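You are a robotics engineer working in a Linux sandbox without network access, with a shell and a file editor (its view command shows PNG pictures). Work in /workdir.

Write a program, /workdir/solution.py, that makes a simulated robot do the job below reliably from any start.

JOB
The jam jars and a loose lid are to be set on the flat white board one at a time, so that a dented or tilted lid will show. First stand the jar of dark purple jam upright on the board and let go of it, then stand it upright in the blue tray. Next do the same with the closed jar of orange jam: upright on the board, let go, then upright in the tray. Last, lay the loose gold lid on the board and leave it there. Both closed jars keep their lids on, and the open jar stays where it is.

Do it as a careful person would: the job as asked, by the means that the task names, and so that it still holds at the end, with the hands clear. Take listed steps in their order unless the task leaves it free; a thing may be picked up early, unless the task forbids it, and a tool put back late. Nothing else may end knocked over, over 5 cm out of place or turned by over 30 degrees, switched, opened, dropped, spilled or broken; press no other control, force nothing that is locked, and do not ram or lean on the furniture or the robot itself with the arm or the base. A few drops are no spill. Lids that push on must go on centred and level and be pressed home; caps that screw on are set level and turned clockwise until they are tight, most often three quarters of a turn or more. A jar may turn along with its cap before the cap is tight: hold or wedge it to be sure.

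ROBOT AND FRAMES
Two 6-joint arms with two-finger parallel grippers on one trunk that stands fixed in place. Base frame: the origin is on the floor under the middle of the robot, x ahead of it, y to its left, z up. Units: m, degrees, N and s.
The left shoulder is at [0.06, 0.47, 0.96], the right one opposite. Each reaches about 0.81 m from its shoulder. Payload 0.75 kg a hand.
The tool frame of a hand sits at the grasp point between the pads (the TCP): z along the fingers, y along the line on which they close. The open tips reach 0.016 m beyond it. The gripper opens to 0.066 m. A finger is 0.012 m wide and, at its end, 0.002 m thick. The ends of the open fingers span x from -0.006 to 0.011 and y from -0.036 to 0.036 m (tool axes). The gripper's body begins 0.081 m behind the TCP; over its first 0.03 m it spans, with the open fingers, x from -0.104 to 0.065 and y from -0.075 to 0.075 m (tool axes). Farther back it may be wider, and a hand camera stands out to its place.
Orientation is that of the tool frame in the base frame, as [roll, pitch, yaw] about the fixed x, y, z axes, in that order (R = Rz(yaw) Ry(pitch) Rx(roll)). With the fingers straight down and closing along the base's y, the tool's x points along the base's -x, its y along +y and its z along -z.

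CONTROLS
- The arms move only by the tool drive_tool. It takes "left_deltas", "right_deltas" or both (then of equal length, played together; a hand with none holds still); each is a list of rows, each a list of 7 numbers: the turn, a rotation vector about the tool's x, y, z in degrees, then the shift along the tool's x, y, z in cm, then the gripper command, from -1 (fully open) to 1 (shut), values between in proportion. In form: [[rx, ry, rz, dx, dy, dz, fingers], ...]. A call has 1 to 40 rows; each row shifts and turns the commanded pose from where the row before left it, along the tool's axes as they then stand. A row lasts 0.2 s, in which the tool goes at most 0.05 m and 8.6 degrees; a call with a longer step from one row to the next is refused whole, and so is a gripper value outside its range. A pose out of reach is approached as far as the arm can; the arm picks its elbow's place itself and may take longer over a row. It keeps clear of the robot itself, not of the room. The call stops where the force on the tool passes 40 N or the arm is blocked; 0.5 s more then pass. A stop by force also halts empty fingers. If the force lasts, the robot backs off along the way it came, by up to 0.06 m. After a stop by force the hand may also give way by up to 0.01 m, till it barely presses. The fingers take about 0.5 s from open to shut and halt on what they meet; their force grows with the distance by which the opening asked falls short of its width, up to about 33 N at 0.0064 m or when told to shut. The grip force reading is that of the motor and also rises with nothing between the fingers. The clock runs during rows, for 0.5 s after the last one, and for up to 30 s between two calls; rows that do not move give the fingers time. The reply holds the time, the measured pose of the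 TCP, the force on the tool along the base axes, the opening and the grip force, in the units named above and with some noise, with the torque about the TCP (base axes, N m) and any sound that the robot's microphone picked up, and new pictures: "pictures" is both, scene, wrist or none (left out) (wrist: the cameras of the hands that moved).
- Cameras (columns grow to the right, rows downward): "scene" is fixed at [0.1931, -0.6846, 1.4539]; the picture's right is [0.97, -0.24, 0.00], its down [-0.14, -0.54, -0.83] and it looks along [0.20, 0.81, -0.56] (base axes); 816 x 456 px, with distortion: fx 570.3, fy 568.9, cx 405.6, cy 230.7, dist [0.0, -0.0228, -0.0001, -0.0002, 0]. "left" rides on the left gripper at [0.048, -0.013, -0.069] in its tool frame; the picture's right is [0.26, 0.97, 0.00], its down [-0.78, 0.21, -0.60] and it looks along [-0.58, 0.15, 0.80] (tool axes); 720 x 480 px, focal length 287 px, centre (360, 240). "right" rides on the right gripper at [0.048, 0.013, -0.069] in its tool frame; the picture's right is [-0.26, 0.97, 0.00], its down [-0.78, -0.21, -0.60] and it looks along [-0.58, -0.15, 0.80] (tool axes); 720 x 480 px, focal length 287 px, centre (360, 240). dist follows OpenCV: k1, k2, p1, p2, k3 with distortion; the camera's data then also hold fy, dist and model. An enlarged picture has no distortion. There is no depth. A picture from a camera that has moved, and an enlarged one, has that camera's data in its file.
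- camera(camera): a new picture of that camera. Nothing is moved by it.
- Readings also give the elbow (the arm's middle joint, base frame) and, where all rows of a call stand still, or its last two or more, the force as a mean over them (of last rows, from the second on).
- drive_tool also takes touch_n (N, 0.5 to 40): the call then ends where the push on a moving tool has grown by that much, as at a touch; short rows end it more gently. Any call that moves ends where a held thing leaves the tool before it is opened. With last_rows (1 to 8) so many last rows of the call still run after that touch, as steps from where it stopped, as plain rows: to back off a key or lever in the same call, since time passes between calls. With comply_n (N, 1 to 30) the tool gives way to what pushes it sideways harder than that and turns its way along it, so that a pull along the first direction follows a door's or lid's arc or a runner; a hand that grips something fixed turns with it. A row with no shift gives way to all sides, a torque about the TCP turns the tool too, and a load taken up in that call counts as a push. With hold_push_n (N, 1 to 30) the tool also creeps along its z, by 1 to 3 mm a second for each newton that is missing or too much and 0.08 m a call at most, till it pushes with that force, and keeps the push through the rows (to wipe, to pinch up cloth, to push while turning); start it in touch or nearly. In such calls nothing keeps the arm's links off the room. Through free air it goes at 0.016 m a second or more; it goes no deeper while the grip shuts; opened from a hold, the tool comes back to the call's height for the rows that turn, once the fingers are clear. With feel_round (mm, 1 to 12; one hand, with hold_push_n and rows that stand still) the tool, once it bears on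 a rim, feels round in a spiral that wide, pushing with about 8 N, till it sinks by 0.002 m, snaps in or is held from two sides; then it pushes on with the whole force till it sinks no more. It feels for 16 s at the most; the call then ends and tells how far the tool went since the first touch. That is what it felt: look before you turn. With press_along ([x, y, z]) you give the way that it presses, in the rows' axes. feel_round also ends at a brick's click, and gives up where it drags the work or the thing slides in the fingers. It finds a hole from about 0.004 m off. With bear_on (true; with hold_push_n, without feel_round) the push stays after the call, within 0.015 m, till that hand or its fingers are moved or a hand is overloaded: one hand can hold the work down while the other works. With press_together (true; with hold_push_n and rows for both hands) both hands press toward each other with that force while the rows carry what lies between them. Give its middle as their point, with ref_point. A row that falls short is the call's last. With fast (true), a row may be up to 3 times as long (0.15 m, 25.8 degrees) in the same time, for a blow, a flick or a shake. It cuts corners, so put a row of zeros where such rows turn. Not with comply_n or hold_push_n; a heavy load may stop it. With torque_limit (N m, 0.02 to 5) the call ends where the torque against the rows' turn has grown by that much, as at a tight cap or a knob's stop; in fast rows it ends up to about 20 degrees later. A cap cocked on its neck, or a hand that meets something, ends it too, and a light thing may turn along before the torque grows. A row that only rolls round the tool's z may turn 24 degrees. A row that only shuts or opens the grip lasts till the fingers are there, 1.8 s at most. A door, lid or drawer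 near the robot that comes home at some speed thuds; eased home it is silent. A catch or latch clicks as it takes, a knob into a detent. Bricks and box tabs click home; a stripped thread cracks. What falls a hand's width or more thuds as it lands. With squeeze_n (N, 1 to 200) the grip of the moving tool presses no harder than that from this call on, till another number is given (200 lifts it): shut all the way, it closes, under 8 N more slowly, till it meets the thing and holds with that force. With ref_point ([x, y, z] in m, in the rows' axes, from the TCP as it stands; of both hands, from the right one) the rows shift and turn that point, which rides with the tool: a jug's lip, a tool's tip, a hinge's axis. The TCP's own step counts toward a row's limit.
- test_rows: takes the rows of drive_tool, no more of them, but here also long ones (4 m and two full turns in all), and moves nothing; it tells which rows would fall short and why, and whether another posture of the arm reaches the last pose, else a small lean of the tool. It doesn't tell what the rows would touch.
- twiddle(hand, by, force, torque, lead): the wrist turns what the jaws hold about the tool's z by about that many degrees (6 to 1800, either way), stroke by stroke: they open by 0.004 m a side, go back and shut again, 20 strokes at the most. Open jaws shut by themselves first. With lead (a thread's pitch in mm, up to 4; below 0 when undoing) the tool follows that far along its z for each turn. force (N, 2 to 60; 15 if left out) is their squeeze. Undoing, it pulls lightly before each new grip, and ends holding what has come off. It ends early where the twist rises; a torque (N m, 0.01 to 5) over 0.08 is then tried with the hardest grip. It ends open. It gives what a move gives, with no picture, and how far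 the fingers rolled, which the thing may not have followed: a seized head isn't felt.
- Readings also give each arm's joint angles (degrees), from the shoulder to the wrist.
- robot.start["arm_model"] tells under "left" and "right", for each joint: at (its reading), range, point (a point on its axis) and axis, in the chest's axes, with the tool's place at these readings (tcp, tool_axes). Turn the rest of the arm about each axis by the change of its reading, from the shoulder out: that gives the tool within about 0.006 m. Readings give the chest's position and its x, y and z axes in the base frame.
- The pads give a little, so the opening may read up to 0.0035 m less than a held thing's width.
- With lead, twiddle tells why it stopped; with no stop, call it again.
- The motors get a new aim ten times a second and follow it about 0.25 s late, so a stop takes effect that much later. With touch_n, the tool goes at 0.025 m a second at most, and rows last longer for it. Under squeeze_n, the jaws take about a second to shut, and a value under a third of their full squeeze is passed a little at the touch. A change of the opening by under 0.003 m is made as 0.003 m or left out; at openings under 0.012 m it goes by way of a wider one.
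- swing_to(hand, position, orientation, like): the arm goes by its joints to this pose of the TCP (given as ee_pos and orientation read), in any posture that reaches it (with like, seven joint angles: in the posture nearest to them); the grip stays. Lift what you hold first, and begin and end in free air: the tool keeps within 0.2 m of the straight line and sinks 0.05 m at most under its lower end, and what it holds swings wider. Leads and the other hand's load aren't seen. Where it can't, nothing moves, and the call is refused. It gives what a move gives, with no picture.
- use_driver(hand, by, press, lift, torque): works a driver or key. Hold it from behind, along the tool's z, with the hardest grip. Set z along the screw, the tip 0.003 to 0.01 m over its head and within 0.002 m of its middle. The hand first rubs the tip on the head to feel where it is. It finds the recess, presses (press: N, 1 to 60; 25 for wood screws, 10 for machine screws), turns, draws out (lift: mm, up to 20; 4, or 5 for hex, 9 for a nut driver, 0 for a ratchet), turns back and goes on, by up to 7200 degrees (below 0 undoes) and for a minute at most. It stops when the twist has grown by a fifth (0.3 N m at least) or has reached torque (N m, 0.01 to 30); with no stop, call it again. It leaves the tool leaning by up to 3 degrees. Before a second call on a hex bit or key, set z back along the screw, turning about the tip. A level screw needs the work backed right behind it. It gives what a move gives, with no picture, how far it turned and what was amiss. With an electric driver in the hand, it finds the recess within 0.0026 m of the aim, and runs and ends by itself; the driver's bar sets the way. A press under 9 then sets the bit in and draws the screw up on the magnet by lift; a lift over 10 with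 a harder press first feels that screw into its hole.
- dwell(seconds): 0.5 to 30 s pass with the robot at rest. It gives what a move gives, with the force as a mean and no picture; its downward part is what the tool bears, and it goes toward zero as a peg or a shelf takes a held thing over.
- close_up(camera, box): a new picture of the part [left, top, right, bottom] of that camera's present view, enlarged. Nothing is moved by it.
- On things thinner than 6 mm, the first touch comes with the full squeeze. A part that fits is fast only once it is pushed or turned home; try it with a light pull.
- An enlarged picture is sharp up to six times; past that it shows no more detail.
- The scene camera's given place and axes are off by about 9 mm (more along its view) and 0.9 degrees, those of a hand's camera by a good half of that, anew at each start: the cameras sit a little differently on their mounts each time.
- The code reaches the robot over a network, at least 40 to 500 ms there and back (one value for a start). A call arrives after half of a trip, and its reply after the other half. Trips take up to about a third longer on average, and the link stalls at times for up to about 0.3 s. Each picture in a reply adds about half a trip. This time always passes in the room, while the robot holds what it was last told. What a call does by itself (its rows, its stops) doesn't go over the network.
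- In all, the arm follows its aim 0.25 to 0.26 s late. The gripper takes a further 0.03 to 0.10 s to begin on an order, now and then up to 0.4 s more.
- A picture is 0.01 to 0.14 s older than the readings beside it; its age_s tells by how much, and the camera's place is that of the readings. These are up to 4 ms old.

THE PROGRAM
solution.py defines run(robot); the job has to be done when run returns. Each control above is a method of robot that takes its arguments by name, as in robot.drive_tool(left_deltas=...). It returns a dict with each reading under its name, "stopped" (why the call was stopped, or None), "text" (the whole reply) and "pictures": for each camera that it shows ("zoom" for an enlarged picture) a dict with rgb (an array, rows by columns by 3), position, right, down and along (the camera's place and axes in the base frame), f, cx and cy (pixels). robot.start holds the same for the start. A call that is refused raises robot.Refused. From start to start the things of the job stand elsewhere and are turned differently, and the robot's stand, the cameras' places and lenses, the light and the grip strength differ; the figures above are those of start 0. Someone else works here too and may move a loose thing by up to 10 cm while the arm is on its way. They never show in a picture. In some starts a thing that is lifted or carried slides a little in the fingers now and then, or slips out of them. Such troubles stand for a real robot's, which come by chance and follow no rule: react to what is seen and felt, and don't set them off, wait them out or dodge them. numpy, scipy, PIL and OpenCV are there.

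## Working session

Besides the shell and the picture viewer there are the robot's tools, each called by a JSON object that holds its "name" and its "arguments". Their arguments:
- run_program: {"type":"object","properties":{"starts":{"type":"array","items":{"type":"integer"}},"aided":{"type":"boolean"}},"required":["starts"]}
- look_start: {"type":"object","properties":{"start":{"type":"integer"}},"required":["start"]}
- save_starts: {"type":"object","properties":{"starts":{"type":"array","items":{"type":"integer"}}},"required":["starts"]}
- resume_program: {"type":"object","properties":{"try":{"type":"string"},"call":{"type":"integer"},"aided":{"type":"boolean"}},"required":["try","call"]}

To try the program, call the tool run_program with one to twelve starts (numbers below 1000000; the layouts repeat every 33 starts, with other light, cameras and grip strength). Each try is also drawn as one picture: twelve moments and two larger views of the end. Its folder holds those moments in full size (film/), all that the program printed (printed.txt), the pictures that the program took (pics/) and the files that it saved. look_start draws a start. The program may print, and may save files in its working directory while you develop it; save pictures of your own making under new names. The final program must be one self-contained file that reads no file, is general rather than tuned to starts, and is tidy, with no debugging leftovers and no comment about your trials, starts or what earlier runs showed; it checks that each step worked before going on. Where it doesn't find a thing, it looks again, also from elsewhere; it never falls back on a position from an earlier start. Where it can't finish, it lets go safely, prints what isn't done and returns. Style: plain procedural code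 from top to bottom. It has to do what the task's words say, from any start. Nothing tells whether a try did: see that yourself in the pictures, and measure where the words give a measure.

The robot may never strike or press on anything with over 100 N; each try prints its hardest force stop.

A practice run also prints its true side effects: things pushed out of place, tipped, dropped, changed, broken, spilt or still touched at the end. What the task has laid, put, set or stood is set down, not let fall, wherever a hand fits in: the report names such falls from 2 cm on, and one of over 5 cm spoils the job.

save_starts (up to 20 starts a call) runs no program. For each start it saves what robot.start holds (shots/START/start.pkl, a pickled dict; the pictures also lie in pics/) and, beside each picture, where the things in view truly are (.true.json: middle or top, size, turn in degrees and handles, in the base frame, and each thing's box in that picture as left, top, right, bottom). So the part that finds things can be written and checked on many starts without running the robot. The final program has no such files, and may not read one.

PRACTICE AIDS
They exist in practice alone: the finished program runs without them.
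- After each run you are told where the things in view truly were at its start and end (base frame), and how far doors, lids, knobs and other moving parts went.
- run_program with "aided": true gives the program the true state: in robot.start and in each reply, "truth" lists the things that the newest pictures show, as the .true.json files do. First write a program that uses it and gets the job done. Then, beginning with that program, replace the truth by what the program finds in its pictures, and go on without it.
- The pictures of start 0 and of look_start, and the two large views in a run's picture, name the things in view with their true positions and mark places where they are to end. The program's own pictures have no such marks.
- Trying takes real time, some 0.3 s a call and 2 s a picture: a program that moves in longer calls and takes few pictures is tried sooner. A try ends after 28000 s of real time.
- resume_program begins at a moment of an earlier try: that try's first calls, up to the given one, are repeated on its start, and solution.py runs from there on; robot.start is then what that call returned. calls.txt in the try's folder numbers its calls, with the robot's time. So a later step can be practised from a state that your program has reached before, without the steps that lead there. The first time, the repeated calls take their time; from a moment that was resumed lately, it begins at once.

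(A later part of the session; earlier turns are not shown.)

```bash
cd /workdir && sed -n 1,420p dev/act.py
```

```text
# ---- Moving the arms ----

HANDS = ("left", "right")
OTHER = {"left": "right", "right": "left"}
SIDE = {"left": 1, "right": -1}
SHOULDER = {"left": np.array([0.06, 0.47, 0.96]), "right": np.array([0.06, -0.47, 0.96])}
ARM_LENGTH, HAND_LENGTH = 0.606, 0.2
EASY_STRETCH, MOST_STRETCH = 0.51, 0.58
TRAVEL_Z = 1.04
# The likely size of an arm's errors: its seven joints' offsets, a shift, and a twist of the hand.
ERROR_SPREAD = np.r_[np.radians([1.0, 1.0, 0.0, 1.0, 2.2, 2.2, 2.2]), 0.002, 0.002, 0.003, np.radians([0.6, 0.6, 0.6])]
# How far friction lets each joint trail its command.
SLACK = np.radians([0.12, 0.9, 0.0, 0.45, 0.1, 0.22, 0.05])
# The fingers are sent only a little under a lid's width, so they cannot snap shut on a jar that leaves them.
OPEN, GRIP = -1.0, 1 - 2 * 0.0565 / OPEN_GAP


class Trouble(Exception):
    """A step did not work out."""


def error_map(state, hand, reading):
    """How an arm's errors (its joints' offsets, a shift and a twist) displace and turn the hand in a posture."""
    model = state["arms"][hand]
    points, axes = np.vstack([model["point"], model["tcp"]]), np.array(model["axis"], float)
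    for k, angle in enumerate(np.radians(np.subtract(reading[hand + "_joint angles"], model["at"]))):
        swing = turn(axes[k] * angle)
        points[k + 1:] = (points[k + 1:] - points[k]) @ swing.T + points[k]
        axes[k + 1:] = axes[k + 1:] @ swing.T
    joints = np.c_[np.cross(axes, points[-1] - points[:-1]), axes].T
    return np.c_[joints, np.eye(6, 3), np.r_[np.zeros((3, 3)), tool_pose(reading, hand)[1]]]


def hand_pose(state, hand):
    """The hand's place and axes, corrected by what is known of its arm's errors."""
    tcp, tool = tool_pose(state["reading"], hand)
    error = error_map(state, hand, state["reading"]) @ state["errors"][hand]
    return tcp + error[:3], turn(error[3:]) @ tool


def hand_axes(heading, tilt):
    """Fingers leaning from straight down by tilt toward a heading (radians), and closing across it."""
    return turn(UP * heading) @ turn([0, -tilt, 0]) @ np.diag([-1.0, 1.0, -1.0])


def bearing(hand, point):
    return np.arctan2(point[1] - SHOULDER[hand][1], point[0] - SHOULDER[hand][0])


def distance_out(hand, places):
    return np.linalg.norm(places[..., :2] - SHOULDER[hand][:2], axis=-1)


def level(heading):
    return np.array([np.cos(heading), np.sin(heading), 0.0])


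def stretch(hand, tcp, axes):
    """The distance from the shoulder to the wrist in a pose."""
    return np.linalg.norm(tcp - HAND_LENGTH * axes[:, 2] - SHOULDER[hand])


def forearm(hand, tcp, axes):
    """The direction from the elbow to the wrist in a pose."""
    arm = tcp - HAND_LENGTH * axes[:, 2] - SHOULDER[hand]
    slope = np.arcsin(arm[2] / np.linalg.norm(arm)) - np.arccos(min(np.linalg.norm(arm) / ARM_LENGTH, 1))
    return np.cos(slope) * level(np.arctan2(arm[1], arm[0])) + np.sin(slope) * UP


def wrist_bend(hand, tcp, axes):
    """How far the fingers dip below the line of the forearm, and how far they point aside from it (sines)."""
    along = forearm(hand, tcp, axes)
    aside = np.cross(UP, along) / np.linalg.norm(along[:2])
    return axes[:, 2] @ np.cross(aside, along), axes[:, 2] @ aside


def penalty(excess, unit):
    """A cost that grows with the square of an excess, and is nil without one."""
    return (np.maximum(excess, 0) / unit) ** 2


def strain(hand, name, tcp, axes):
    """A cost for holding a thing in a pose: the arm loses its feel when its elbow or its wrist is nearly straight."""
    reach, (dip, aside) = stretch(hand, tcp, axes), wrist_bend(hand, tcp, axes)
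    bend, easy = np.hypot(dip, aside), EASY_STRETCH + 0.025 * (name == "loose")
    if reach > MOST_STRETCH + 0.008 or dip < -0.3 * abs(aside) or bend < 0.12:
        return np.inf
    return penalty(reach - easy, 0.015) + penalty(0.25 - bend, 0.06) + penalty(-dip, 0.1)


def drive(state, hand, rows, **options):
    """Runs rows, and keeps track of where each joint's command now lies in the slack of its friction."""
    rows, before = np.array(rows, float), state["reading"]
    options[hand + "_deltas"] = np.c_[rows, np.full(len(rows), state["grip"][hand])].tolist()
    try:
        reply = state["robot"].drive_tool(**options)
    except state["robot"].Refused as refusal:
        raise Trouble(f"a move of the {hand} hand was refused: {refusal}")
    state["reading"], state["settled"][hand] = {**before, **reply}, not rows.any()
    tool = tool_pose(before, hand)[1]
    asked = np.r_[tool @ rows[:, 3:].sum(0) / 100, tool @ np.radians(rows[:, :3].sum(0))]
    asked = np.linalg.lstsq(error_map(state, hand, before)[:, :7], asked, rcond=0.01)[0]
    turned = np.radians(np.subtract(reply[hand + "_joint angles"], before[hand + "_joint angles"]))
    slack = np.where(np.abs(turned) > 0.006, np.sign(turned) * SLACK, state["slack"][hand] + asked - turned)
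    state["slack"][hand] = np.clip(slack, -SLACK, SLACK) * (not reply["stopped"])
    return reply["stopped"]


def step_toward(state, hand, tcp, axes, pace):
    """One soft call toward a pose. A joint that has to turn back is helped across the slack of its friction."""
    now, tool = hand_pose(state, hand)
    wish = np.r_[tcp - now, Rotation.from_matrix(axes @ tool.T).as_rotvec()]
    jacobian = error_map(state, hand, state["reading"])[:, :7]
    needed = np.linalg.lstsq(jacobian, wish, rcond=0.01)[0]
    extra = np.clip(np.sign(needed) * SLACK - state["slack"][hand], -1.5 * np.abs(needed), 1.5 * np.abs(needed))
    wish += jacobian @ extra
    tool = tool_pose(state["reading"], hand)[1]
    way, swing = wish[:3], tool.T @ wish[3:]
    count = min(38, int(max(np.linalg.norm(way) / pace, np.linalg.norm(swing) / np.radians(7))) + 1)
    shares = np.r_[0.5, np.ones(count - 1), 0.5] / count if count > 1 else np.ones(1)
    rows = []
    for share in shares:
        rows.append([*np.degrees(swing * share), *(100 * share * tool.T @ way)])
        tool = tool @ turn(swing * share)
    return drive(state, hand, rows)


def move(state, hand, tcp, axes, within=0.004, pace=0.04, calls=5):
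    """Goes to a pose and corrects for the lag of the soft joints. Far out, their friction alone can stop a call."""
    stops = 0
    for _ in range(calls):
        far = stretch(hand, tcp, axes) > EASY_STRETCH - 0.015 and state["grip"][hand] == GRIP
        stopped = step_toward(state, hand, tcp, axes, min(pace, 0.006) if far or stops else pace)
        now, tool = hand_pose(state, hand)
        stops += bool(stopped)
        if state["grip"][hand] == GRIP and not holding(state, hand):
            raise Trouble(f"the {hand} hand lost what it held")
        if stopped and (stops > 2 or stretch(hand, now, tool) < EASY_STRETCH - 0.025):
            raise Trouble(f"the {hand} hand was stopped")
        if np.linalg.norm(now - tcp) < within and Rotation.from_matrix(tool.T @ axes).magnitude() < 0.025:
            return
    if np.linalg.norm(now - tcp) > 0.025:
        raise Trouble(f"the {hand} hand did not get where it should")


def travel(state, hand, tcp, axes, within=0.01):
    """Takes an empty hand to a pose by way of the free air above the jars."""
    now, tool = hand_pose(state, hand)
    if np.linalg.norm(now - tcp) < within and Rotation.from_matrix(tool.T @ axes).magnitude() < 0.04:
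        return
    if now[2] < TRAVEL_Z - 0.02:
        move(state, hand, in_reach(hand, np.r_[now[:2], TRAVEL_Z], tool), tool, within=0.02)
    if tcp[2] < TRAVEL_Z - 0.02:
        move(state, hand, in_reach(hand, np.r_[tcp[:2], TRAVEL_Z], axes), axes, within=0.02)
    move(state, hand, tcp, axes, within)


def in_reach(hand, tcp, axes):
    """The pose's place, drawn in toward the shoulder where the arm would be too straight."""
    for _ in range(60):
        if stretch(hand, tcp, axes) <= MOST_STRETCH - 0.005:
            break
        tcp = tcp - 0.005 * level(bearing(hand, tcp))
    return tcp


def set_grip(state, hand, grip, squeeze=200):
    state["grip"][hand] = grip
    drive(state, hand, np.zeros((2, 6)), squeeze_n=squeeze)


def holding(state, hand):
    return state["grip"][hand] == GRIP and 0.0578 < state["reading"][hand + "_finger_gap"] < 0.064


def park(state):
    for hand in sorted(HANDS, key=lambda hand: -hand_pose(state, hand)[0][2]):
        travel(state, hand, *overview(hand), within=0.03)


# ---- Looking over the counter ----

JARS = ("purple", "orange", "open")
HEIGHT = {"purple": JAR_LID_Z, "orange": JAR_LID_Z, "loose": 0.0075}
SIZE = {"board": BOARD_SIZE, "tray": TRAY_SIZE}
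TRAY_FLOOR = 0.004
UPRIGHT = np.cos(np.radians(12))
# Poses for looking at a point: a step aside, the height, and a step toward it.
LOOKOUTS = ((0, 1.16, 0), (0, 1.17, -0.06), (-0.10, 1.18, 0), (0.10, 1.13, 0.02), (0, 1.08, 0.05), (0.16, 1.2, -0.04))
# Poses for looking down on the counter with the left hand: x, y, z, and heading and tilt in degrees.
OVERVIEWS = ((0.27, 0.30, 1.19, -10, 10), (0.19, 0.10, 1.19, -45, 8), (0.27, 0.18, 1.18, 0, 0),
             (0.19, 0.16, 1.19, -45, -8), (0.30, 0.12, 1.13, 15, 15))
# Points across the counter that a camera is turned to, one after another, while a thing has not been seen.
SWEEP = ((0.6, 0.05), (0.4, 0.05), (0.5, 0.2), (0.5, -0.1), (0.35, 0.0))


def view_of(state, hand, picture, reading):
    """A hand camera's picture, with its pose corrected by what is known of that hand's errors."""
    view = make_view(picture, reading, hand, state["mount"][hand])
    mapping = error_map(state, hand, reading)
    error = mapping @ state["errors"][hand]
    tcp, twist = view["tcp"] + error[:3], turn(error[3:])
    return dict(view, tcp=tcp, tool=twist @ view["tool"], axes=view["axes"] @ twist.T, error_map=mapping,
                position=tcp + twist @ (view["position"] - view["tcp"]))


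def photograph(state, hand):
    if not state["settled"][hand]:
        drive(state, hand, np.zeros((1, 6)))
    try:
        return state["robot"].camera(camera=hand)["pictures"][hand], state["reading"]
    except state["robot"].Refused as refusal:
        raise Trouble(f"the {hand} camera gave no picture: {refusal}")


def look(state, hand):
    return view_of(state, hand, *photograph(state, hand))


def lookout(hand, point, variant=0):
    """A pose on the hand's own side, clear of the other hand's work, from which a point shows above the fingers."""
    aside, height, closer = LOOKOUTS[variant]
    heading = bearing(hand, point)
    distance = np.clip(np.linalg.norm(point[:2] - SHOULDER[hand][:2]) - 0.27, 0.27, 0.38) + closer
    tcp = np.r_[SHOULDER[hand][:2], height] + distance * level(heading)
    tcp += aside * level(heading + SIDE[hand] * np.pi / 2)
    way = np.r_[point[:2], COUNTER_Z + 0.03] - tcp
    tilt = np.arctan2(np.linalg.norm(way[:2]) + 0.07, 0.02 - way[2]) - np.radians(11)
    return tcp, hand_axes(np.arctan2(way[1], way[0]), max(tilt, 0.0))


def overview(hand, variant=0):
    """A pose high above the counter. The first one is where an idle hand rests."""
    x, y, z, heading, tilt = OVERVIEWS[variant]
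    return np.array([x, y * SIDE[hand], z]), hand_axes(np.radians(heading * SIDE[hand]), np.radians(tilt))


def close_look(hand, point):
    """A pose just above the jars' height from which a point shows at short range."""
    heading = bearing(hand, point)
    for tilt in np.radians(np.arange(10, 46, 5)):
        axes = hand_axes(heading, tilt)
        tcp = np.r_[point[:2], 1.01] - level(heading) * ((1.065 - point[2]) * np.tan(tilt + 0.3) - 0.065)
        if stretch(hand, tcp, axes) < EASY_STRETCH + 0.04:
            break
    return in_reach(hand, tcp, axes), axes


def sightings(view):
    """The things that a view shows well: for each, its lid's middle and axis, or its four corners."""
    seen = {}
    for lid in find_lids(view):
        sight = lid["centre"] - view["position"]
        if lid["kind"] and lid["seen"] > 0.8 and sight[2] < -0.35 * np.linalg.norm(sight):
            seen[lid["kind"]] = dict(lid, points=lid["centre"][None])
    for name, found in (("board", find_board(view, 0.01)), ("tray", find_tray(view, 0.01))):
        if found and found["whole"]:
            seen[name] = found
    return seen


def model_points(name, pose):
    return placed(rectangle(SIZE[name], SIZE[name][2]) if name in SIZE else np.array([UP * HEIGHT[name]]), pose)


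def pose_from(points):
    side = points[0] - points[1 % len(points)]
    return np.r_[points.mean(0)[:2], np.arctan2(side[1], side[0])]


def adjust(records):
    """Finds the arms' errors and the things' poses with which all sightings agree."""
    names = sorted({name for _, _, seen in records for name in seen})
    poses = []
    for name in names:
        guesses = np.array([pose_from(seen[name]["points"]) for _, _, seen in records if name in seen])
        poses.append(guesses[np.linalg.norm(guesses[:, :2] - np.median(guesses[:, :2], 0), axis=1).argmin()])

    def unpack(x):
        errors, places = x[:26].reshape(2, 13) * ERROR_SPREAD, poses + x[26:].reshape(-1, 3) * 0.1
        return dict(zip(HANDS, errors)), dict(zip(names, places))

    def misfit(x):
        errors, places = unpack(x)
        parts = []
        for hand, view, seen in records:
            error = view["error_map"] @ errors[hand]
            twist = turn(error[3:])
            for name, found in seen.items():
                pose = places[name]
                expected = (model_points(name, pose) - view["tcp"] - error[:3]) @ twist + view["tcp"] - view["position"]
                if np.cos(pose_from(found["points"])[2] - pose[2]) < 0:
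                    expected = np.roll(expected, 2, axis=0)
                sight = found["points"] - view["position"]
                ranges, wanted = (np.linalg.norm(v, axis=1, keepdims=True) for v in (sight, expected))
                noise = np.hypot(0.008, 0.0015 / ranges) * np.sqrt(len(sight))
                parts.append((sight / ranges - expected / wanted) / noise)
                parts.append((ranges / wanted - 1) / 0.03 / np.sqrt(len(sight)))
                if "axis" in found and ranges < 0.2:
                    parts.append((twist @ found["axis"])[:2] / 0.025)
        misfits = np.concatenate([part.ravel() for part in parts])
        return np.r_[x, np.sign(misfits) * softness * np.sqrt(np.log1p((misfits / softness) ** 2))]

    x = np.zeros(26 + 3 * len(names))
    for softness in (6, 2):
        x = least_squares(misfit, x, max_nfev=15).x
    return unpack(x)


def survey(state):
    """Looks over the counter with both hands; calibrates their cameras and finds where everything stands."""
    robot, shots, records = state["robot"], [], []

    def shoot(hand, pose):
        travel(state, hand, *pose)
        shots.append((hand, *photograph(state, hand)))

    def study():
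        for hand, picture, reading in shots[len(records):]:
            view = view_of(state, hand, picture, reading)
            records.append((hand, view, sightings(view)))

    def count(name):
        return sum(name in seen for _, _, seen in records)

    def guess(name):
        return np.median([seen[name]["points"].mean(0) for _, _, seen in records if name in seen], axis=0)

    park(state)
    for hand in HANDS:
        pictures = [(robot.start["pictures"][hand], robot.start)]
        for variant in range(len(OVERVIEWS)):
            shoot(hand, overview(hand, variant))
            pictures.append(shots[-1][1:])
            mount, share = calibrate_mount([make_view(*picture, hand, np.zeros(3)) for picture in pictures])
            if share > (1, 1, 0.8, 0.65, 0.5)[variant]:
                break
        else:
            raise Trouble(f"the {hand} camera does not show its fingertips")
        state["mount"][hand] = mount
        travel(state, hand, *overview(hand), within=0.03)
    study()
    for variant in (3, 4):
        for hand in HANDS:
            if not all(count(name) for name in ("board", *HEIGHT)):
                shoot(hand, overview(hand, variant))
                study()
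                travel(state, hand, *overview(hand), within=0.03)
    for name in ("tray", "board"):
        for hand in HANDS:
            for variant, point in zip((0, 3, 2, 4, 5), SWEEP):
                shoot(hand, lookout(hand, guess(name) if count(name) else np.array(point), variant))
                study()
                if name in records[-1][2]:
                    break
        if not count(name):
            raise Trouble(f"the {name} was not found")
    for hand in HANDS:
        jars = [guess(name) for name in ("purple", "orange") if count(name)]
        for place in [guess("board")] + sorted(jars, key=lambda jar: np.linalg.norm(jar - SHOULDER[hand]))[:1]:
            shoot(hand, close_look(hand, place))
        travel(state, hand, *overview(hand), within=0.03)
    study()
    state["errors"], poses = adjust(records)
    for name, pose in poses.items():
        state["things"][name] = model_points(name, pose)[0] if name in HEIGHT else pose
    closed = [state["things"][name] for name in ("purple", "orange") if name in poses]
    places = [find_open_jar(view_of(state, *shot), closed) for shot in shots]
    places = [place for place in places if place is not None]
    if places:
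        state["things"]["open"] = np.median(places, axis=0)


def inside(state, goal, points):
    """How far points lie inside the board or the tray, seen from above (below 0: outside)."""
    pose = state["things"][goal]
    local = np.abs((np.asarray(points)[..., :2] - pose[:2]) @ turn(UP * pose[2])[:2, :2]) - SIZE[goal][:2] / 2
    return -np.linalg.norm(np.maximum(local, 0), axis=-1) - np.minimum(local.max(-1), 0)


def support_height(state, places):
    """How high above the counter the surface at places is."""
    on_board, in_tray = inside(state, "board", places) > 0, inside(state, "tray", places) > 0
    return np.maximum(on_board * BOARD_SIZE[2], in_tray * TRAY_FLOOR)


def note_lids(state, view, wanted):
    """Gives the places of the wanted lids that a view shows, and notes those well away from where they were thought."""
    seen = {}
    for lid in sorted(find_lids(view), key=lambda lid: -lid["seen"]):
        name, sight = lid["kind"], lid["centre"] - view["position"]
        distance = np.linalg.norm(sight)
        if name not in wanted or name in seen or lid["seen"] < 0.75 or sight[2] > -0.3 * distance:
            continue
        z = COUNTER_Z + support_height(state, lid["centre"]) + HEIGHT[name]
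        centre = view["position"] + sight * (z - view["position"][2]) / sight[2]
        if abs(lid["centre"][2] - z) < 0.012 + 0.04 * distance and in_work_area(centre):
            seen[name] = centre
            if np.linalg.norm(centre - state["things"].get(name, np.inf)) > 0.006 + 0.03 * distance ** 2 / -sight[2]:
                state["things"][name] = centre
    return seen


def evidence_for(state, view, name, reach=np.inf):
    """What in a view speaks for a jar, leaving out the other things that are within a reach of the camera."""
    others = [other for other in (*JARS, "loose")
              if other != name and np.linalg.norm(state["things"].get(other, np.inf) - view["position"]) < reach]
    shapes = [LID_SHAPE * 1.1 if other == "loose" else np.vstack(JAR_RINGS) for other in others]
    return jar_evidence(view, name, [state["things"][other] + shape for other, shape in zip(others, shapes)])


def at_rest(state, view, jar):
    """A fallen jar's lid and axis. Clear of all edges it lies flat, which tells its range better than its size does."""
    centre, axis = jar["centre"], jar["axis"]
    body, sight = centre - np.linspace(0, 0.1, 6)[:, None] * axis, centre - view["position"]
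    floors = support_height(state, body)
    rise = COUNTER_Z + floors[0] + JAR_RADIUS - centre[2]
    clear = np.ptp(floors) == 0 and np.abs(inside(state, "tray", body)).min() > 0.01
```

```bash
cd /workdir && sed -n 420,800p dev/act.py
```

```text
    clear = np.ptp(floors) == 0 and np.abs(inside(state, "tray", body)).min() > 0.01
    if clear and abs(axis[2]) < 0.45 and abs(rise) < 0.03 and sight[2] < -0.4 * np.linalg.norm(sight):
        centre, axis = centre + sight * rise / sight[2], axis - sight * axis[2] / sight[2]
    return centre, axis / np.linalg.norm(axis)


def spot_in(state, view, name):
    """If a view shows a thing, notes where its lid is and gives its axis."""
    place = note_lids(state, view, (name, "purple", "orange")).get(name)
    standing = place is not None
    if standing:
        state["things"][name] = place
    if name != "loose":
        evidence = evidence_for(state, view, name)
        jar = fit_jar(view, evidence, place, UP) if standing else find_jar(view, evidence)
        if jar and jar["axis"][2] < (UPRIGHT if standing else 0.9):
            state["things"][name], axis = at_rest(state, view, jar)
            return axis
    return UP if standing else None


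def search(state, name):
    """Looks for a thing from where the hands are, then toward where it was last seen, then all over the counter."""
    last = state["things"].get(name)
    hands = sorted(HANDS, key=lambda hand: 0 if last is None else np.linalg.norm(last - SHOULDER[hand]))
    looks = [(hand, None) for hand in sorted(HANDS, key=lambda hand: hand_pose(state, hand)[0][2])]
    if last is not None:
        looks += [(hand, lookout(hand, last)) for hand in hands]
    looks += [(hand, overview(hand, variant)) for variant in (1, 2, 0, 3, 4) for hand in hands]
    if last is not None:
        looks += [(hand, close_look(hand, last)) for hand in hands] + [(hand, lookout(hand, last, 5)) for hand in hands]
    for hand, pose in looks:
        if pose:
            travel(state, OTHER[hand], *overview(OTHER[hand]), within=0.03)
            travel(state, hand, *pose, within=0.02)
        axis = spot_in(state, look(state, hand), name)
        if axis is not None:
            return axis
    raise Trouble(f"the {name} lid was not found")


def pose_on_counter(view, goal, found):
    """The pose of the board or the tray that a view shows, given that it stands on the counter."""
    sight = found["points"] - view["position"]
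    return pose_from(view["position"] + sight * (COUNTER_Z + SIZE[goal][2] - view["position"][2]) / sight[:, 2:])


def same_pose(seen, known):
    return np.linalg.norm(seen[:2] - known[:2]) < 0.008 and abs(np.sin(seen[2] - known[2])) < 0.1


def goal_in_view(state, view, goal):
    """Checks the board or the tray against a view and notes a new pose if it was moved; False if it does not show."""
    pose = state["things"][goal]
    if goal == "board":
        found = fit_board(view, *shade_and_cover(view), np.r_[pose, 0, 0, 0], 0.004)
        if found and same_pose(pose_on_counter(view, goal, found), pose):
            return True
        found = find_board(view, 0.004)
    else:
        blue = colour_masks(view)["blue"] > 0
        wide, narrow = (filled(view, placed(TRAY_SHAPE * [scale, scale, 1], pose)) for scale in (1.1, 0.9))
        bare = view["colour"].min(2) > 0.6
        if blue[narrow].mean() > 0.4 and blue[~wide].sum() < 0.03 * blue.sum() and bare[narrow].mean() < 0.1:
            return True
        found = find_tray(view, 0.004)
    if not found or not found["whole"]:
        return False
    seen = pose_on_counter(view, goal, found)
    if same_pose(seen, pose):
        return True
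    # Seams and edges of the counter can look like the board, so a weak or far-off match is not taken for a move.
    if goal == "board" and found["score"] < (4.5 if np.linalg.norm(seen[:2] - pose[:2]) < 0.115 else 8):
        return False
    state["things"][goal] = seen
    return True


# ---- Planning ----

# Where in the tool's frame a fallen jar's lid is held, and the distances at which the hand stops on its way in.
PIVOT = np.array([0.003, 0.0, 0.006])
FALLEN_STAGES = (0.1, 0.048, 0.018, 0.0)


def gripper_points():
    """Points on the open fingers, the gripper's body, its camera and the wrist, in the tool's frame."""
    points = []
    for back in np.arange(0, 0.097, 0.012):
        for x in (max(-0.001 - 0.36 * back, -0.03), min(0.009 + 0.19 * back, 0.025)):
            points += [[x, side * y, 0.016 - back] for side in (-1, 1) for y in (0.033, min(0.036 + 0.5 * back, 0.075))]
    points += [[x, y, z] for x in np.linspace(-0.104, 0.065, 8) for y in np.linspace(-0.075, 0.075, 7)
               for z in (-0.081, -0.111)]
    points += [[x, y, -0.06] for x in (0.04, 0.06) for y in (-0.025, 0, 0.025)]
    points += [[x, y, z] for x in (-0.05, 0.05) for y in (-0.05, 0, 0.05) for z in (-0.15, -0.19, -0.23)]
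    return np.array(points)


GRIPPER = gripper_points()


def arm_points(hand, tcp, axes):
    elbow = np.linspace(0, ARM_LENGTH / 2, 8)[:, None] * forearm(hand, tcp, axes)
    return np.r_[tcp + GRIPPER @ axes.T, tcp - HAND_LENGTH * axes[:, 2] - elbow]


def watch_goal(state, plan, held=None):
    """Has the idle hand look at the board or the tray, from a place that is out of the working hand's way."""
    hand, worker, goal = OTHER[plan["hand"]], plan["hand"], plan["goal"]
    busy = np.concatenate([arm_points(worker, *pose) for pose in plan["poses"] + [hand_pose(state, worker)]])
    poses = []
    if goal:
        poses = [lookout(hand, state["things"][goal], variant) for variant in range(len(LOOKOUTS))]
        poses.append(overview(hand, 3))
    for pose in [pose for pose in poses if cdist(arm_points(hand, *pose), busy).min() > 0.085] + [overview(hand)]:
        travel(state, hand, *pose, within=0.02)
        view = look(state, hand)
        if goal and goal_in_view(state, view, goal):
            note_lids(state, view, {"purple", "orange"} - {held})
            return


def clearance(state, name, tcp, axes):
    """The least gap between the gripper and the things round it, apart from the one that it handles."""
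    points = tcp + GRIPPER @ axes.T
    height, in_tray, finger = points[:, 2] - COUNTER_Z, inside(state, "tray", points), GRIPPER[:, 2] > -0.05
    gaps = [height[~finger].min() - BOARD_SIZE[2],
            np.maximum(np.where(finger, np.abs(in_tray - 0.002) - 0.002, -in_tray), height - TRAY_SIZE[2]).min()]
    for jar in JARS:
        if jar != name and jar in state["things"]:
            offset = points - state["things"][jar]
            gaps.append(np.maximum(np.linalg.norm(offset[:, :2], axis=1) - JAR_RADIUS, offset[:, 2] - 0.007).min())
    return min(gaps)


def grip_point(name, tilt):
    """Where in the tool's frame a lid's middle is to be: the tips end just under a jar's lid, or over the counter."""
    depth = 0.005 if name == "loose" else 0.013
    ahead = 0.003 if name == "loose" else 0.0
    return FINGER_TIP[1] * [1, 0, 1] + hand_axes(0, tilt).T @ [ahead, 0, depth]


def approach_stages(name):
    """Distance back and up from the grasp for each stop on the way in."""
    if name == "loose":
        return (0.04, 0.07), (0.02, 0.022), (0.008, 0.007), (0, 0)
    return (0.07, 0.06), (0.03, 0.016), (0.013, 0.005), (0, 0)


def stance(state, hand, name, centre, tilt, rise):
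    """The cheapest heading for holding a lid at a place, and its cost; the hand also has to get in and out there."""
    best = (np.inf, None)
    for swerve in np.radians([0, 12, -12, 25, -25, 40, -40]):
        heading = bearing(hand, centre) + swerve
        axes = hand_axes(heading, tilt)
        tcp = centre - axes @ grip_point(name, tilt)
        cost = 3 * abs(swerve) + max(strain(hand, name, tcp, axes), strain(hand, name, tcp + UP * rise, axes))
        if cost >= best[0]:
            continue
        way_in = [tcp - back * level(heading) + up * UP for back, up in approach_stages(name)]
        gap = min(clearance(state, name, place, axes) for place in way_in)
        cost += penalty(0.025 - gap, 0.01)
        if gap > 0.004 and cost < best[0]:
            best = (cost, heading)
    return best


def tray_spots(state, name):
    """Places for a jar in the tray. The first jar gets the farther of two that lie well apart and are easy to reach."""
    room = TRAY_SIZE[:2] / 2 - JAR_RADIUS - 0.017
    grid = np.array([[x, y, 0] for x in np.linspace(-1, 1, 5) for y in np.linspace(-1, 1, 7)]) * [*room, 0]
    spots = placed(grid, state["things"]["tray"])[:, :2]
    cost = np.min([penalty(distance_out(hand, spots) - 0.62, 0.04)
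                   + penalty(distance_out(hand, state["things"]["board"]) - 0.62, 0.02) for hand in HANDS], axis=0)
    cost += 0.5 * np.max(np.abs(grid[:, :2]) / room, axis=1) ** 2
    there = [state["things"][jar][:2] for jar in JARS if jar != name and jar in state["things"]
             and inside(state, "tray", state["things"][jar]) > 0]
    apart = np.linalg.norm(spots[:, None] - (np.array(there) if there else spots), axis=2)
    crowding = np.where(apart < 0.092, np.inf, penalty(0.125 - apart, 0.015))
    if there:
        cost = cost + crowding.sum(1)
    else:
        way = np.linalg.norm(spots - state["things"]["board"][:2], axis=1)
        cost = cost + np.min(cost + crowding + 20 * np.maximum(way - way[:, None], 0), axis=1)
    return [(cost[k], spots[k]) for k in np.argsort(cost)[:6] if np.isfinite(cost[k])]


def free_spots(state, name, near):
    """Places round a point where a thing can stand for a while: flat, clear, and not toward the counter's edge."""
    things = state["things"]
    spots = near[:2] + np.mgrid[-0.18:0.181:0.015, -0.18:0.181:0.015].reshape(2, -1).T
    on_board, in_tray = inside(state, "board", spots), inside(state, "tray", spots)
    gaps = [np.abs(in_tray) - JAR_RADIUS - 0.006, np.where(on_board > 0.026, 0.015, -on_board - JAR_RADIUS)]
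    gaps += [np.linalg.norm(spots - things[other][:2], axis=1) - 2 * JAR_RADIUS - 0.012 * (other != "loose")
             for other in (*JARS, "loose") if other != name and other in things]
    gap = np.min(gaps, axis=0)
    cost = np.linalg.norm(spots - near[:2], axis=1) / 0.03 + penalty(0.025 - gap, 0.012)
    toward_edge = (spots[:, 0] < min(things["board"][0], things[name][0])) | (np.abs(spots[:, 1]) > 0.4)
    cost[(gap < 0.008) | toward_edge] = np.inf
    chosen = []
    for k in np.argsort(cost):
        if np.isfinite(cost[k]) and all(np.linalg.norm(spots[k] - spot) > 0.05 for _, spot in chosen):
            chosen.append((cost[k], spots[k]))
    return chosen[:12]


def goal_centres(state, name, goal, near):
    """Where the lid's middle may be once the thing stands on its goal (with none: near a point), and the costs."""
    if goal == "board":
        spots = [(0.0, state["things"]["board"][:2])]
    else:
        spots = tray_spots(state, name) if goal else free_spots(state, name, near)
    return [(cost, np.r_[spot, COUNTER_Z + support_height(state, spot) + HEIGHT[name]]) for cost, spot in spots]


def best_end(state, hand, name, centres, tilt):
    """The cost, the lid's place and the hand's heading of the easiest way to set a thing down."""
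    options = [(extra, centre, *stance(state, hand, name, centre, tilt, 0.05)) for extra, centre in centres]
    return min(((extra + cost, centre, heading) for extra, centre, cost, heading in options),
               key=lambda option: option[0], default=(np.inf, None, None))


def plan_transfer(state, name, start, goal, near=None, hands=HANDS):
    """Chooses the hand and the tilt with which a thing can be both taken and set down; None if there are none."""
    best, centres = (np.inf,), goal_centres(state, name, goal, near)
    for hand in hands:
        for tilt in np.radians(np.arange(20, 67, 4)):
            cost, heading = stance(state, hand, name, start, tilt, 0.04)
            cost += ((np.degrees(tilt) - 30) / 14) ** 2 + 4 * state["setbacks"][hand]
            if cost < best[0]:
                end_cost, end, end_heading = best_end(state, hand, name, centres, tilt)
                if np.isfinite(end_cost) and name != "loose":
                    # A far arm lifts a jar well only while it also moves outward.
                    outward = distance_out(hand, end) - distance_out(hand, start)
                    far = stretch(hand, start, hand_axes(heading, tilt)) - 0.47
                    cost += penalty(far, 0.01 if goal == "tray" else 0.02) * np.interp(outward, (0.05, 0.1), (1, 0))
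                if cost + end_cost < best[0]:
                    best = (cost + end_cost, hand, tilt, [(start, heading), (end, end_heading)])
    if not np.isfinite(best[0]):
        return None
    _, hand, tilt, ends = best
    poses = [(np.r_[place[:2], z] - back * level(heading), hand_axes(heading, tilt))
             for place, heading in ends for z, back in ((place[2], 0), (TRAVEL_Z, 0), (TRAVEL_Z, 0.07))]
    return {"hand": hand, "tilt": tilt, "heading": ends[0][1], "poses": poses, "goal": goal, "near": near}


def plan_watched(state, name, goal):
    """Plans the way to the goal, or else to a place nearer to it; the idle hand checks that nothing has moved."""
    things, watched = state["things"], None
    for _ in range(3):
        plan = plan_transfer(state, name, things[name], goal)
        plan = plan or plan_transfer(state, name, things[name], None, (things[name][:2] + things[goal][:2]) / 2)
        if plan is None:
            raise Trouble(f"no hand can take the {name} lid to the {goal}")
        if watched != (plan["hand"], *things[goal], *things[name]):
            watched = (plan["hand"], *things[goal], *things[name])
            watch_goal(state, plan)
    return plan


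def find_tray_again(state):
    """Has a hand look at the tray, which a falling jar may have pushed."""
    for variant in (0, 2):
        for hand in sorted(HANDS, key=lambda hand: distance_out(hand, state["things"]["tray"])):
            travel(state, OTHER[hand], *overview(OTHER[hand]), within=0.03)
            travel(state, hand, *lookout(hand, state["things"]["tray"], variant), within=0.02)
            if goal_in_view(state, look(state, hand), "tray"):
                return


def fallen_clearance(state, name, axis, tcp, axes):
    """The least gap between the gripper and everything round it, the body of a fallen jar included."""
    points = tcp + GRIPPER @ axes.T
    local = (points - state["things"][name]) @ jar_axes(axis)
    body = np.maximum(np.linalg.norm(local[:, :2], axis=1) - JAR_RADIUS, np.abs(local[:, 2] + 0.062) - 0.04)
    ground = points[:, 2] - COUNTER_Z - support_height(state, points)
    return min(clearance(state, name, tcp, axes) + 0.005, body.min(), ground.min())


def fallen_grips(axis):
    """Hand axes that close across the lid of a fallen jar, on a line that is not steep; each with a cost."""
    for around in np.radians(np.arange(0, 360, 10)):
        across = jar_axes(axis) @ level(around)
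        for angle in np.radians(np.arange(-120, 121, 10)):
            fingers = turn(across * angle) @ -axis
            if abs(across[2]) < 0.72 and fingers[2] < -0.25:
                cost = (across[2] / 0.4) ** 2 + penalty(abs(angle) - 1.5, 0.35)
                yield cost, np.c_[np.cross(across, fingers), across, fingers]


def plan_righting(state, name, axis):
    """Chooses how to take a fallen jar by its lid, where to let it swing upright, and how to stand it down."""
    centre = state["things"][name]
    hang = centre - 0.05 * axis
    by_rim = abs(inside(state, "tray", hang)) < 0.09
    hang[2] = COUNTER_Z + (TRAY_SIZE[2] if by_rim else BOARD_SIZE[2]) + 0.112
    options = []
    for hand in HANDS:
        plan = plan_transfer(state, name, hang, None, hang, [hand])
        for cost, axes in fallen_grips(axis) if plan else ():
            roll = axes[:, 1] @ level(bearing(hand, centre) + np.pi / 2)
            cost += 1 - roll + 4 * state["setbacks"][hand]
            cost += max(strain(hand, name, place - axes @ PIVOT, axes) for place in (centre, hang))
            if roll > -0.4 and np.isfinite(cost):
                way_in = [(centre - axes @ (PIVOT + UP * back), axes) for back in FALLEN_STAGES]
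                gap = min(fallen_clearance(state, name, axis, *pose) for pose in way_in)
                if gap > 0.001:
                    poses = plan["poses"] + way_in + [(hang - axes @ PIVOT, axes)]
                    options.append((cost + penalty(0.016 - gap, 0.005), dict(plan, axes=axes, poses=poses)))
    if not options:
        raise Trouble(f"no hand can reach the lid of the fallen {name} jar")
    plan = min(options, key=lambda option: option[0])[1]
    watch_goal(state, plan)
    return plan


# ---- Taking hold ----

def nearest_lid(view, place, within):
    """The lid that a view shows best close to where one is expected."""
    near = np.linalg.norm(place - view["position"]) < NEAR
    expected = fit_lid(view, goldness(view, near), free_pixels(view, 3).astype(np.float32), place)
    lids = find_lids(view) + ([dict(expected, kind=None)] if expected and expected["seen"] > 0.6 else [])
    lids = [lid for lid in lids if np.linalg.norm(lid["centre"] - place) < within]
    return max(lids, key=lambda lid: lid["seen"] + 0.1 * bool(lid["kind"]), default=None)


def at_like_range(view, seen, known):
    """A lid's place as seen, but at about its known range: between the fingers, its width is hard to judge."""
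    sight = seen - view["position"]
    distance, wanted = np.linalg.norm(sight), np.linalg.norm(known - view["position"])
    return view["position"] + sight * np.clip(distance, wanted - 0.0015, wanted + 0.0015) / distance


def back_away(state, hand):
    """Lifts the open fingers off a lid and draws them back to where the camera has it in view."""
    tcp, axes = hand_pose(state, hand)
    move(state, hand, tcp + 0.03 * UP, axes, within=0.01, pace=0.012)
    move(state, hand, tcp + 0.05 * np.cross(UP, axes[:, 1]) + 0.05 * UP, axes, within=0.012, pace=0.02)


def grasp(state, name, plan):
    """Closes in on a lid by the hand's own camera and shuts the fingers on it."""
    hand, axes = plan["hand"], hand_axes(plan["heading"], plan["tilt"])
    ahead, planned = level(plan["heading"]), state["things"][name]
    centre, stages = planned, approach_stages(name)
    for number, (back, up) in enumerate(stages):
        offset = up * UP - back * ahead - axes @ grip_point(name, plan["tilt"])
        across, along = ((0.012, 0.015), (0.0012, 0.004), (0.001, 0.003), (0.0015, 0.002))[number]
        for _ in range(6):
            if number == 0:
                travel(state, hand, centre + offset, axes)
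            else:
                move(state, hand, centre + offset, axes, within=0.002, pace=0.012, calls=2)
            view = look(state, hand)
            lid = nearest_lid(view, centre, 0.03 if number == 0 else 0.015)
            if lid is None and number == 3:
                lid = {"centre": centre, "kind": name}
            if lid is None or lid["kind"] not in (name, None) or np.linalg.norm(lid["centre"] - planned) > 0.035:
                raise Trouble(f"the {name} lid is not where it was")
            centre = lid["centre"] if number < 2 else at_like_range(view, lid["centre"], centre)
            error = turn(-UP * plan["heading"]) @ (centre + offset - view["tcp"])
            if abs(error[1]) < across and abs(error[2]) < along and abs(error[0]) < 1.5 * along:
                break
        else:
            if abs(error[1]) > across + 0.001 or np.linalg.norm(error) > 2.5 * along:
                raise Trouble(f"the {hand} hand did not line up with the {name} lid")
    # The lid's height is known, so what it seems to be off by is an error of the arm.
    offsets = COUNTER_Z + support_height(state, centre + ring(0.02, 0, 8)) + HEIGHT[name] - centre[2]
    correction = np.clip(offsets[np.abs(offsets).argmin()], -0.005, 0.005)
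    state["errors"][hand][9] += correction
    state["things"][name] = centre + correction * UP
    set_grip(state, hand, GRIP, 15 if name == "loose" else 200)
    if not holding(state, hand):
        raise Trouble(f"the fingers missed the {name} lid")


def grasp_fallen(state, name, axis, plan):
    """Closes in on the lid of a fallen jar along the fingers, and shuts them across it."""
    hand, axes, centre = plan["hand"], plan["axes"], state["things"][name]
    tolerances = np.array([[12, 12, 15], [4, 2, 6], [3, 2, 5], [3, 3, 3]]) / 1000
```

```bash
cd /workdir && sed -n 800,1103p dev/act.py
```

```text
    tolerances = np.array([[12, 12, 15], [4, 2, 6], [3, 2, 5], [3, 3, 3]]) / 1000
    for number, (back, within) in enumerate(zip(FALLEN_STAGES, tolerances)):
        for _ in range(5):
            if number == 0:
                travel(state, hand, centre - axes @ (PIVOT + UP * back), axes)
            else:
                move(state, hand, centre - axes @ (PIVOT + UP * back), axes, within=0.002, pace=0.012, calls=2)
            view = look(state, hand)
            evidence = evidence_for(state, view, name, np.linalg.norm(centre - view["position"]) if number else np.inf)
            jar = fit_jar(view, evidence, centre, axis)
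            if jar is None:
                jar = find_jar(view, evidence) if number < 2 else {"centre": centre, "axis": axis}
            centre, seen_axis = at_rest(state, view, jar) if jar else (np.inf, axis)
            if np.linalg.norm(centre - state["things"][name]) > 0.045 or seen_axis @ axis < 0.85:
                raise Trouble(f"the fallen {name} jar is not where it was")
            if number < 2 and jar["jam"] > 0.06:
                axis = seen_axis
                axes = turn(np.cross(axis, axes[:, 1]) * (axis @ axes[:, 1])) @ axes
            error = np.abs(axes.T @ (centre - view["tcp"]) - PIVOT - UP * back)
            if np.all(error < within) and np.abs(view["tool"][:, 1] @ axes[:, ::2]).sum() < 0.08:
                break
        else:
            if np.any(error > 2 * within):
                raise Trouble(f"the {hand} hand did not line up with the fallen {name} jar")
    plan["near"] = plan["near"] + (centre - state["things"][name]) * [1, 1, 0]
    state["things"][name], plan["axes"] = centre, axes
    set_grip(state, hand, GRIP)
    if not holding(state, hand):
        raise Trouble(f"the fingers missed the fallen {name} jar")


def swing_upright(state, name, plan):
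    """Lifts a fallen jar's lid over its middle, turns the hand level and eases the grip till the jar hangs straight."""
    hand, hang = plan["hand"], plan["near"]
    taken, levelled = plan["axes"], hand_axes(plan["heading"], plan["tilt"])
    for place, axes in ((state["things"][name] + 0.025 * UP, taken), (hang, taken), (hang, levelled)):
        haul(state, hand, place - axes @ PIVOT, axes)
    state["things"][name] = hang
    for squeeze in (9, 6.5, 4.5):
        set_grip(state, hand, GRIP, squeeze)
        view = look(state, hand)
        lid = nearest_lid(view, view["tcp"] + view["tool"] @ PIVOT, 0.025)
        if lid and lid["axis"][2] > np.cos(0.12):
            break
    set_grip(state, hand, GRIP)


# ---- Carrying and setting down ----

def lid_in_hand(state, hand, name, tilt):
    """Where the held lid's middle is in the tool's frame."""
    view = look(state, hand)
    lid = nearest_lid(view, view["tcp"] + view["tool"] @ grip_point(name, tilt), 0.025)
    if not holding(state, hand):
        raise Trouble(f"the {name} lid slipped out of the fingers")
    return grip_point(name, tilt) if lid is None else (view["tool"].T @ (lid["centre"] - view["tcp"])) * [1, 0, 1]


def lifted(state, name, plan, end, height):
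    """Where a thing is lifted to. A far arm lifts best by its elbow alone, which also takes the thing outward."""
    hand, start = plan["hand"], state["things"][name]
    place = np.r_[start[:2], COUNTER_Z + height + HEIGHT[name]]
    way = np.clip(distance_out(hand, end) - distance_out(hand, start) + 0.008, 0, 0.55 * max(place[2] - start[2], 0))
    drifted = place + way * level(bearing(hand, start))
    free = abs(inside(state, "tray", drifted)) > JAR_RADIUS + 0.003
    return drifted if free and stretch(hand, start, hand_axes(plan["heading"], plan["tilt"])) > 0.46 else place


def stops_on(state, track):
    """Which points of a track to stop at, none over an edge; and how high each must be for the leg that follows it."""
    on_board, in_tray = inside(state, "board", track), inside(state, "tray", track)
    over_edge = (np.abs(on_board + 0.012) < 0.022) | (np.abs(in_tray) < JAR_RADIUS)
    length = np.r_[0, np.cumsum(np.linalg.norm(np.diff(track[:, :2], axis=0), axis=1))]
    stops = [0]
    while stops[-1] < len(track) - 1:
        ahead = np.arange(stops[-1] + 1, len(track))
        cost = np.abs(length[ahead] - length[stops[-1]] - 0.05) + 0.06 * over_edge[ahead] - 0.025 * (ahead == ahead[-1])
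        stops.append(ahead[cost.argmin()])
    tray_top = np.where(in_tray < JAR_RADIUS + 0.01, TRAY_SIZE[2], TRAY_FLOOR)
    tops = np.maximum(BOARD_SIZE[2] * (on_board > -JAR_RADIUS - 0.015), tray_top * (in_tray > -JAR_RADIUS - 0.015))
    return stops, np.maximum.accumulate(tops)[stops[1:] + stops[-1:]] + 0.014


def exposure(state, track):
    """The length of a track over edges, where a dropped jar would topple; toward the counter's front counts most."""
    on_board, ahead = inside(state, "board", track), inside(state, "board", track + [0.001, 0, 0])
    risk = (np.abs(on_board + 0.012) < 0.018) * (0.65 + 0.35 * (ahead - on_board) / 0.001)
    risk += 0.5 * (np.abs(inside(state, "tray", track)) < JAR_RADIUS)
    return risk[1:] @ np.linalg.norm(np.diff(track[:, :2], axis=0), axis=1)


def route(state, name, plan, end, end_heading):
    """Stops (place, heading) for carrying a thing low, clear of the other things."""
    things, hand, tilt, start = state["things"], plan["hand"], plan["tilt"], state["things"][name]
    across = np.cross(UP, end - start) / (np.linalg.norm((end - start)[:2]) + 1e-6)
    swerves = plan["heading"] - bearing(hand, start), end_heading - bearing(hand, end)
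    shares, best = np.linspace(0, 1, 31)[:, None], (np.inf, None)
    for bulge in (0, 0.03, -0.03, 0.06, -0.06, 0.1, -0.1, 0.14, -0.14):
        track = start + shares * (end - start) + bulge * np.sin(np.pi * shares) * across
        if track[:, 0].min() < min(start[0], end[0]) - 0.01:
            continue
        for least in (0, 0.07, 0.135):
            first = lifted(state, name, plan, end, max(stops_on(state, track)[1][0], least))
            places = track + (1 - shares) * (first - start)
            stops, heights = stops_on(state, places)
            places[stops, 2] = COUNTER_Z + HEIGHT[name] + np.maximum(heights, least)
            places = np.stack([np.interp(range(len(places)), stops, places[stops, k]) for k in range(3)], axis=1)
            headings = [bearing(hand, place) for place in places] + np.interp(shares[:, 0], (0, 1), swerves)
            poses = [(place - hand_axes(heading, tilt) @ grip_point(name, tilt), hand_axes(heading, tilt))
                     for place, heading in zip(places[::2], headings[::2])]
            gaps = [np.linalg.norm(places[2:, :2] - things[jar][:2], axis=1).min() - 2 * JAR_RADIUS
                    for jar in JARS if jar != name and jar in things and least < 0.13]
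            gap = min(gaps + [clearance(state, name, *pose) for pose in poses])
            cost = 40 * max(heights[-1], least) + 20 * least + 10 * abs(bulge) + penalty(0.03 - gap, 0.012)
            cost += min(max(strain(hand, name, *pose) for pose in poses), 40) / 4
            cost += 0 if name == "loose" else 60 * exposure(state, places)
            if gap > 0.004 and cost < best[0] and max(stretch(hand, *pose) for pose in poses) < MOST_STRETCH + 0.012:
                best = (cost, [(places[k], headings[k]) for k in stops])
    if best[1] is None:
        raise Trouble(f"there is no free way for the {name} lid")
    return best[1]


def haul(state, hand, tcp, axes):
    """Takes a held thing to about a pose, but not too low."""
    for _ in range(5):
        move(state, hand, tcp, axes, within=0.011, pace=0.015, calls=6)
        if hand_pose(state, hand)[0][2] > tcp[2] - 0.005:
            return


def carry_to(state, name, plan, end, end_heading):
    """Lifts the held thing and takes it over a place; gives the pose for setting it down, or None if the goal moved."""
    hand, tilt, goal, things = plan["hand"], plan["tilt"], plan["goal"], state["things"]
    held = gripped = lid_in_hand(state, hand, name, tilt)
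    goal_pose = things.get(goal)
    for place, heading in route(state, name, plan, end, end_heading):
        if goal and np.linalg.norm(held - gripped) > 0.008 and np.linalg.norm((things[name] - end)[:2]) > 0.06:
            raise Trouble(f"the {name} lid has slid in the fingers")
        axes = hand_axes(heading, tilt)
        haul(state, hand, place - axes @ held, axes)
        things[name], plan["heading"] = place, heading
        before, held = held, lid_in_hand(state, hand, name, tilt)
        if (axes @ (before - held))[2] > 0.003:
            haul(state, hand, place - axes @ held, axes)
        if goal and goal_in_view(state, look(state, OTHER[hand]), goal) and things[goal] is not goal_pose:
            return None
    return end - axes @ held, axes


def deliver(state, name, plan):
    """Carries the held thing to its goal, which the other hand watches, and lowers it until it stands there."""
    hand, goal = plan["hand"], plan["goal"]
    for _ in range(4):
        centres = goal_centres(state, name, goal, plan["near"])
        cost, end, end_heading = best_end(state, hand, name, centres, plan["tilt"])
        if not np.isfinite(cost):
            raise Trouble(f"there is no place for the {name} lid with this grip")
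        pose = carry_to(state, name, plan, end, end_heading)
        if pose:
            left_over = lower(state, hand, *pose)
            state["things"][name] = end + left_over * UP
            if not holding(state, hand):
                raise Trouble(f"the {name} lid slipped out of the fingers")
            if abs(left_over) < 0.009 or not goal:
                return
            before = state["things"][goal]
            watch_goal(state, plan, name)
            if left_over < 0 and state["things"][goal] is before:
                return
    raise Trouble(f"the {name} lid does not come to rest on the {goal}")


def lower(state, hand, tcp, axes):
    """Lowers the held thing in small steps till it is borne, and takes the push off. Gives the height left over tcp."""
    stalled = 0.0
    for _ in range(40):
        before = hand_pose(state, hand)[0]
        gap, aside = before[2] - tcp[2], np.linalg.norm((tcp - before)[:2])
        step = 0.001 if gap > 0.003 and aside > max(0.003, gap / 2) else np.clip(gap / 2.5, 0.003, 0.01)
        stopped = step_toward(state, hand, np.r_[(tcp if gap > 0.003 else before)[:2], before[2] - step], axes, 0.005)
        sunk = before[2] - hand_pose(state, hand)[0][2]
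        stalled = 0.0 if stopped or sunk > 0.45 * step else stalled + step - sunk
        signs = int(gap - sunk < 0.003) + int(state["reading"][hand + "_force"][2] > 4)
        if not holding(state, hand) or stalled > (0.04, 0.018, 0.005)[signs]:
            break
    if stalled > 0:
        drive(state, hand, [[0, 0, 0, *(100 * min(stalled, 0.012) * tool_pose(state["reading"], hand)[1].T @ UP)]])
    return hand_pose(state, hand)[0][2] - tcp[2]


def stands_on(state, hand, name, goal):
    """Checks by the hand that let go of it that a thing stands upright and well inside its goal."""
    view = look(state, hand)
    lid = nearest_lid(view, state["things"][name], 0.04)
    if lid is None:
        return False
    floor, margin = (BOARD_SIZE[2], 0.03) if goal == "board" else (TRAY_FLOOR, JAR_RADIUS)
    state["things"][name] = np.r_[lid["centre"][:2], COUNTER_Z + support_height(state, lid["centre"]) + HEIGHT[name]]
    return (abs(lid["centre"][2] - COUNTER_Z - floor - HEIGHT[name]) < 0.009 and lid["axis"][2] > np.cos(0.14)
            and inside(state, goal, lid["centre"]) > margin)


def recover(state, name, plan):
    """After a mishap: sets down what is still held on the nearest free spot. Tells whether it did."""
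    hand = plan["hand"]
    if not holding(state, hand):
        return False
    try:
        deliver(state, name, dict(plan, goal=None, near=hand_pose(state, hand)[0]))
    except Trouble:
        if holding(state, hand):
            tcp, axes = hand_pose(state, hand)
            lower(state, hand, np.r_[tcp[:2], COUNTER_Z + support_height(state, tcp) + HEIGHT[name]], axes)
    return holding(state, hand)


def let_go(state, hand):
    """Opens the fingers and takes the hand clear of what it held."""
    if state["grip"][hand] == GRIP:
        set_grip(state, hand, OPEN)
    for _ in range(3):
        try:
            if hand_pose(state, hand)[0][2] < TRAVEL_Z - 0.05:
                back_away(state, hand)
            return
        except Trouble as trouble:
            print(f"Trying again: {trouble}")


# ---- The job ----

STEPS = (("purple", "board"), ("purple", "tray"), ("orange", "board"), ("orange", "tray"), ("loose", "board"))
END_PLACES = (("purple", "tray"), ("orange", "tray"), ("loose", "board"))


def transfer(state, name, goal):
    """Stands a thing on its goal and lets go of it. A fallen jar is first stood up; a failed step is tried again."""
    state["setbacks"], unplanned = dict.fromkeys(HANDS, 0), 0
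    for attempt in range(9):
        plan, set_down = None, True
        try:
            axis = search(state, name) if attempt or name not in state["things"] else UP
            if axis[2] < UPRIGHT:
                find_tray_again(state)
                axis = search(state, name)
            if axis[2] < UPRIGHT:
                plan = plan_righting(state, name, axis)
                grasp_fallen(state, name, axis, plan)
                swing_upright(state, name, plan)
            else:
                plan = plan_watched(state, name, goal)
                grasp(state, name, plan)
            deliver(state, name, plan)
        except Trouble as trouble:
            unplanned += plan is None
            if unplanned > 2:
                raise
            print(f"Trying again: {trouble}")
            if plan is None:
                park(state)
                continue
            state["setbacks"][plan["hand"]] += 1
            set_down = recover(state, name, plan)
        let_go(state, plan["hand"])
        if set_down and stands_on(state, plan["hand"], name, goal):
            return
    raise Trouble(f"the {name} lid could not be brought to the {goal}")


def in_place(state, name, goal):
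    """Looks once more whether a thing stands on its goal."""
    return search(state, name)[2] > 0.8 and inside(state, goal, state["things"][name]) > 0.015


def run(robot):
    state = {"robot": robot, "reading": robot.start, "arms": robot.start["arm_model"], "things": {},
             "grip": dict.fromkeys(HANDS, OPEN), "settled": dict.fromkeys(HANDS, False)}
    for key, size in (("mount", 3), ("errors", 13), ("slack", 7)):
        state[key] = {hand: np.zeros(size) for hand in HANDS}
    to_do = list(STEPS)
    try:
        survey(state)
        for _ in range(3):
            while to_do:
                transfer(state, *to_do[0])
                to_do.pop(0)
            to_do = list(END_PLACES)
            park(state)
            for step in END_PLACES:
                if in_place(state, *step):
                    to_do.remove(step)
            if not to_do:
                break
    except Trouble as trouble:
        print(f"Stopped: {trouble}")
    for name, goal in to_do:
        print(f"Not done: the {name} {'lid' if name == 'loose' else 'jar'} to the {goal}")
    if not to_do:
        print("Done.")
    try:
        park(state)
    except Trouble as trouble:
        print(f"The hands are not parked: {trouble}")
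```

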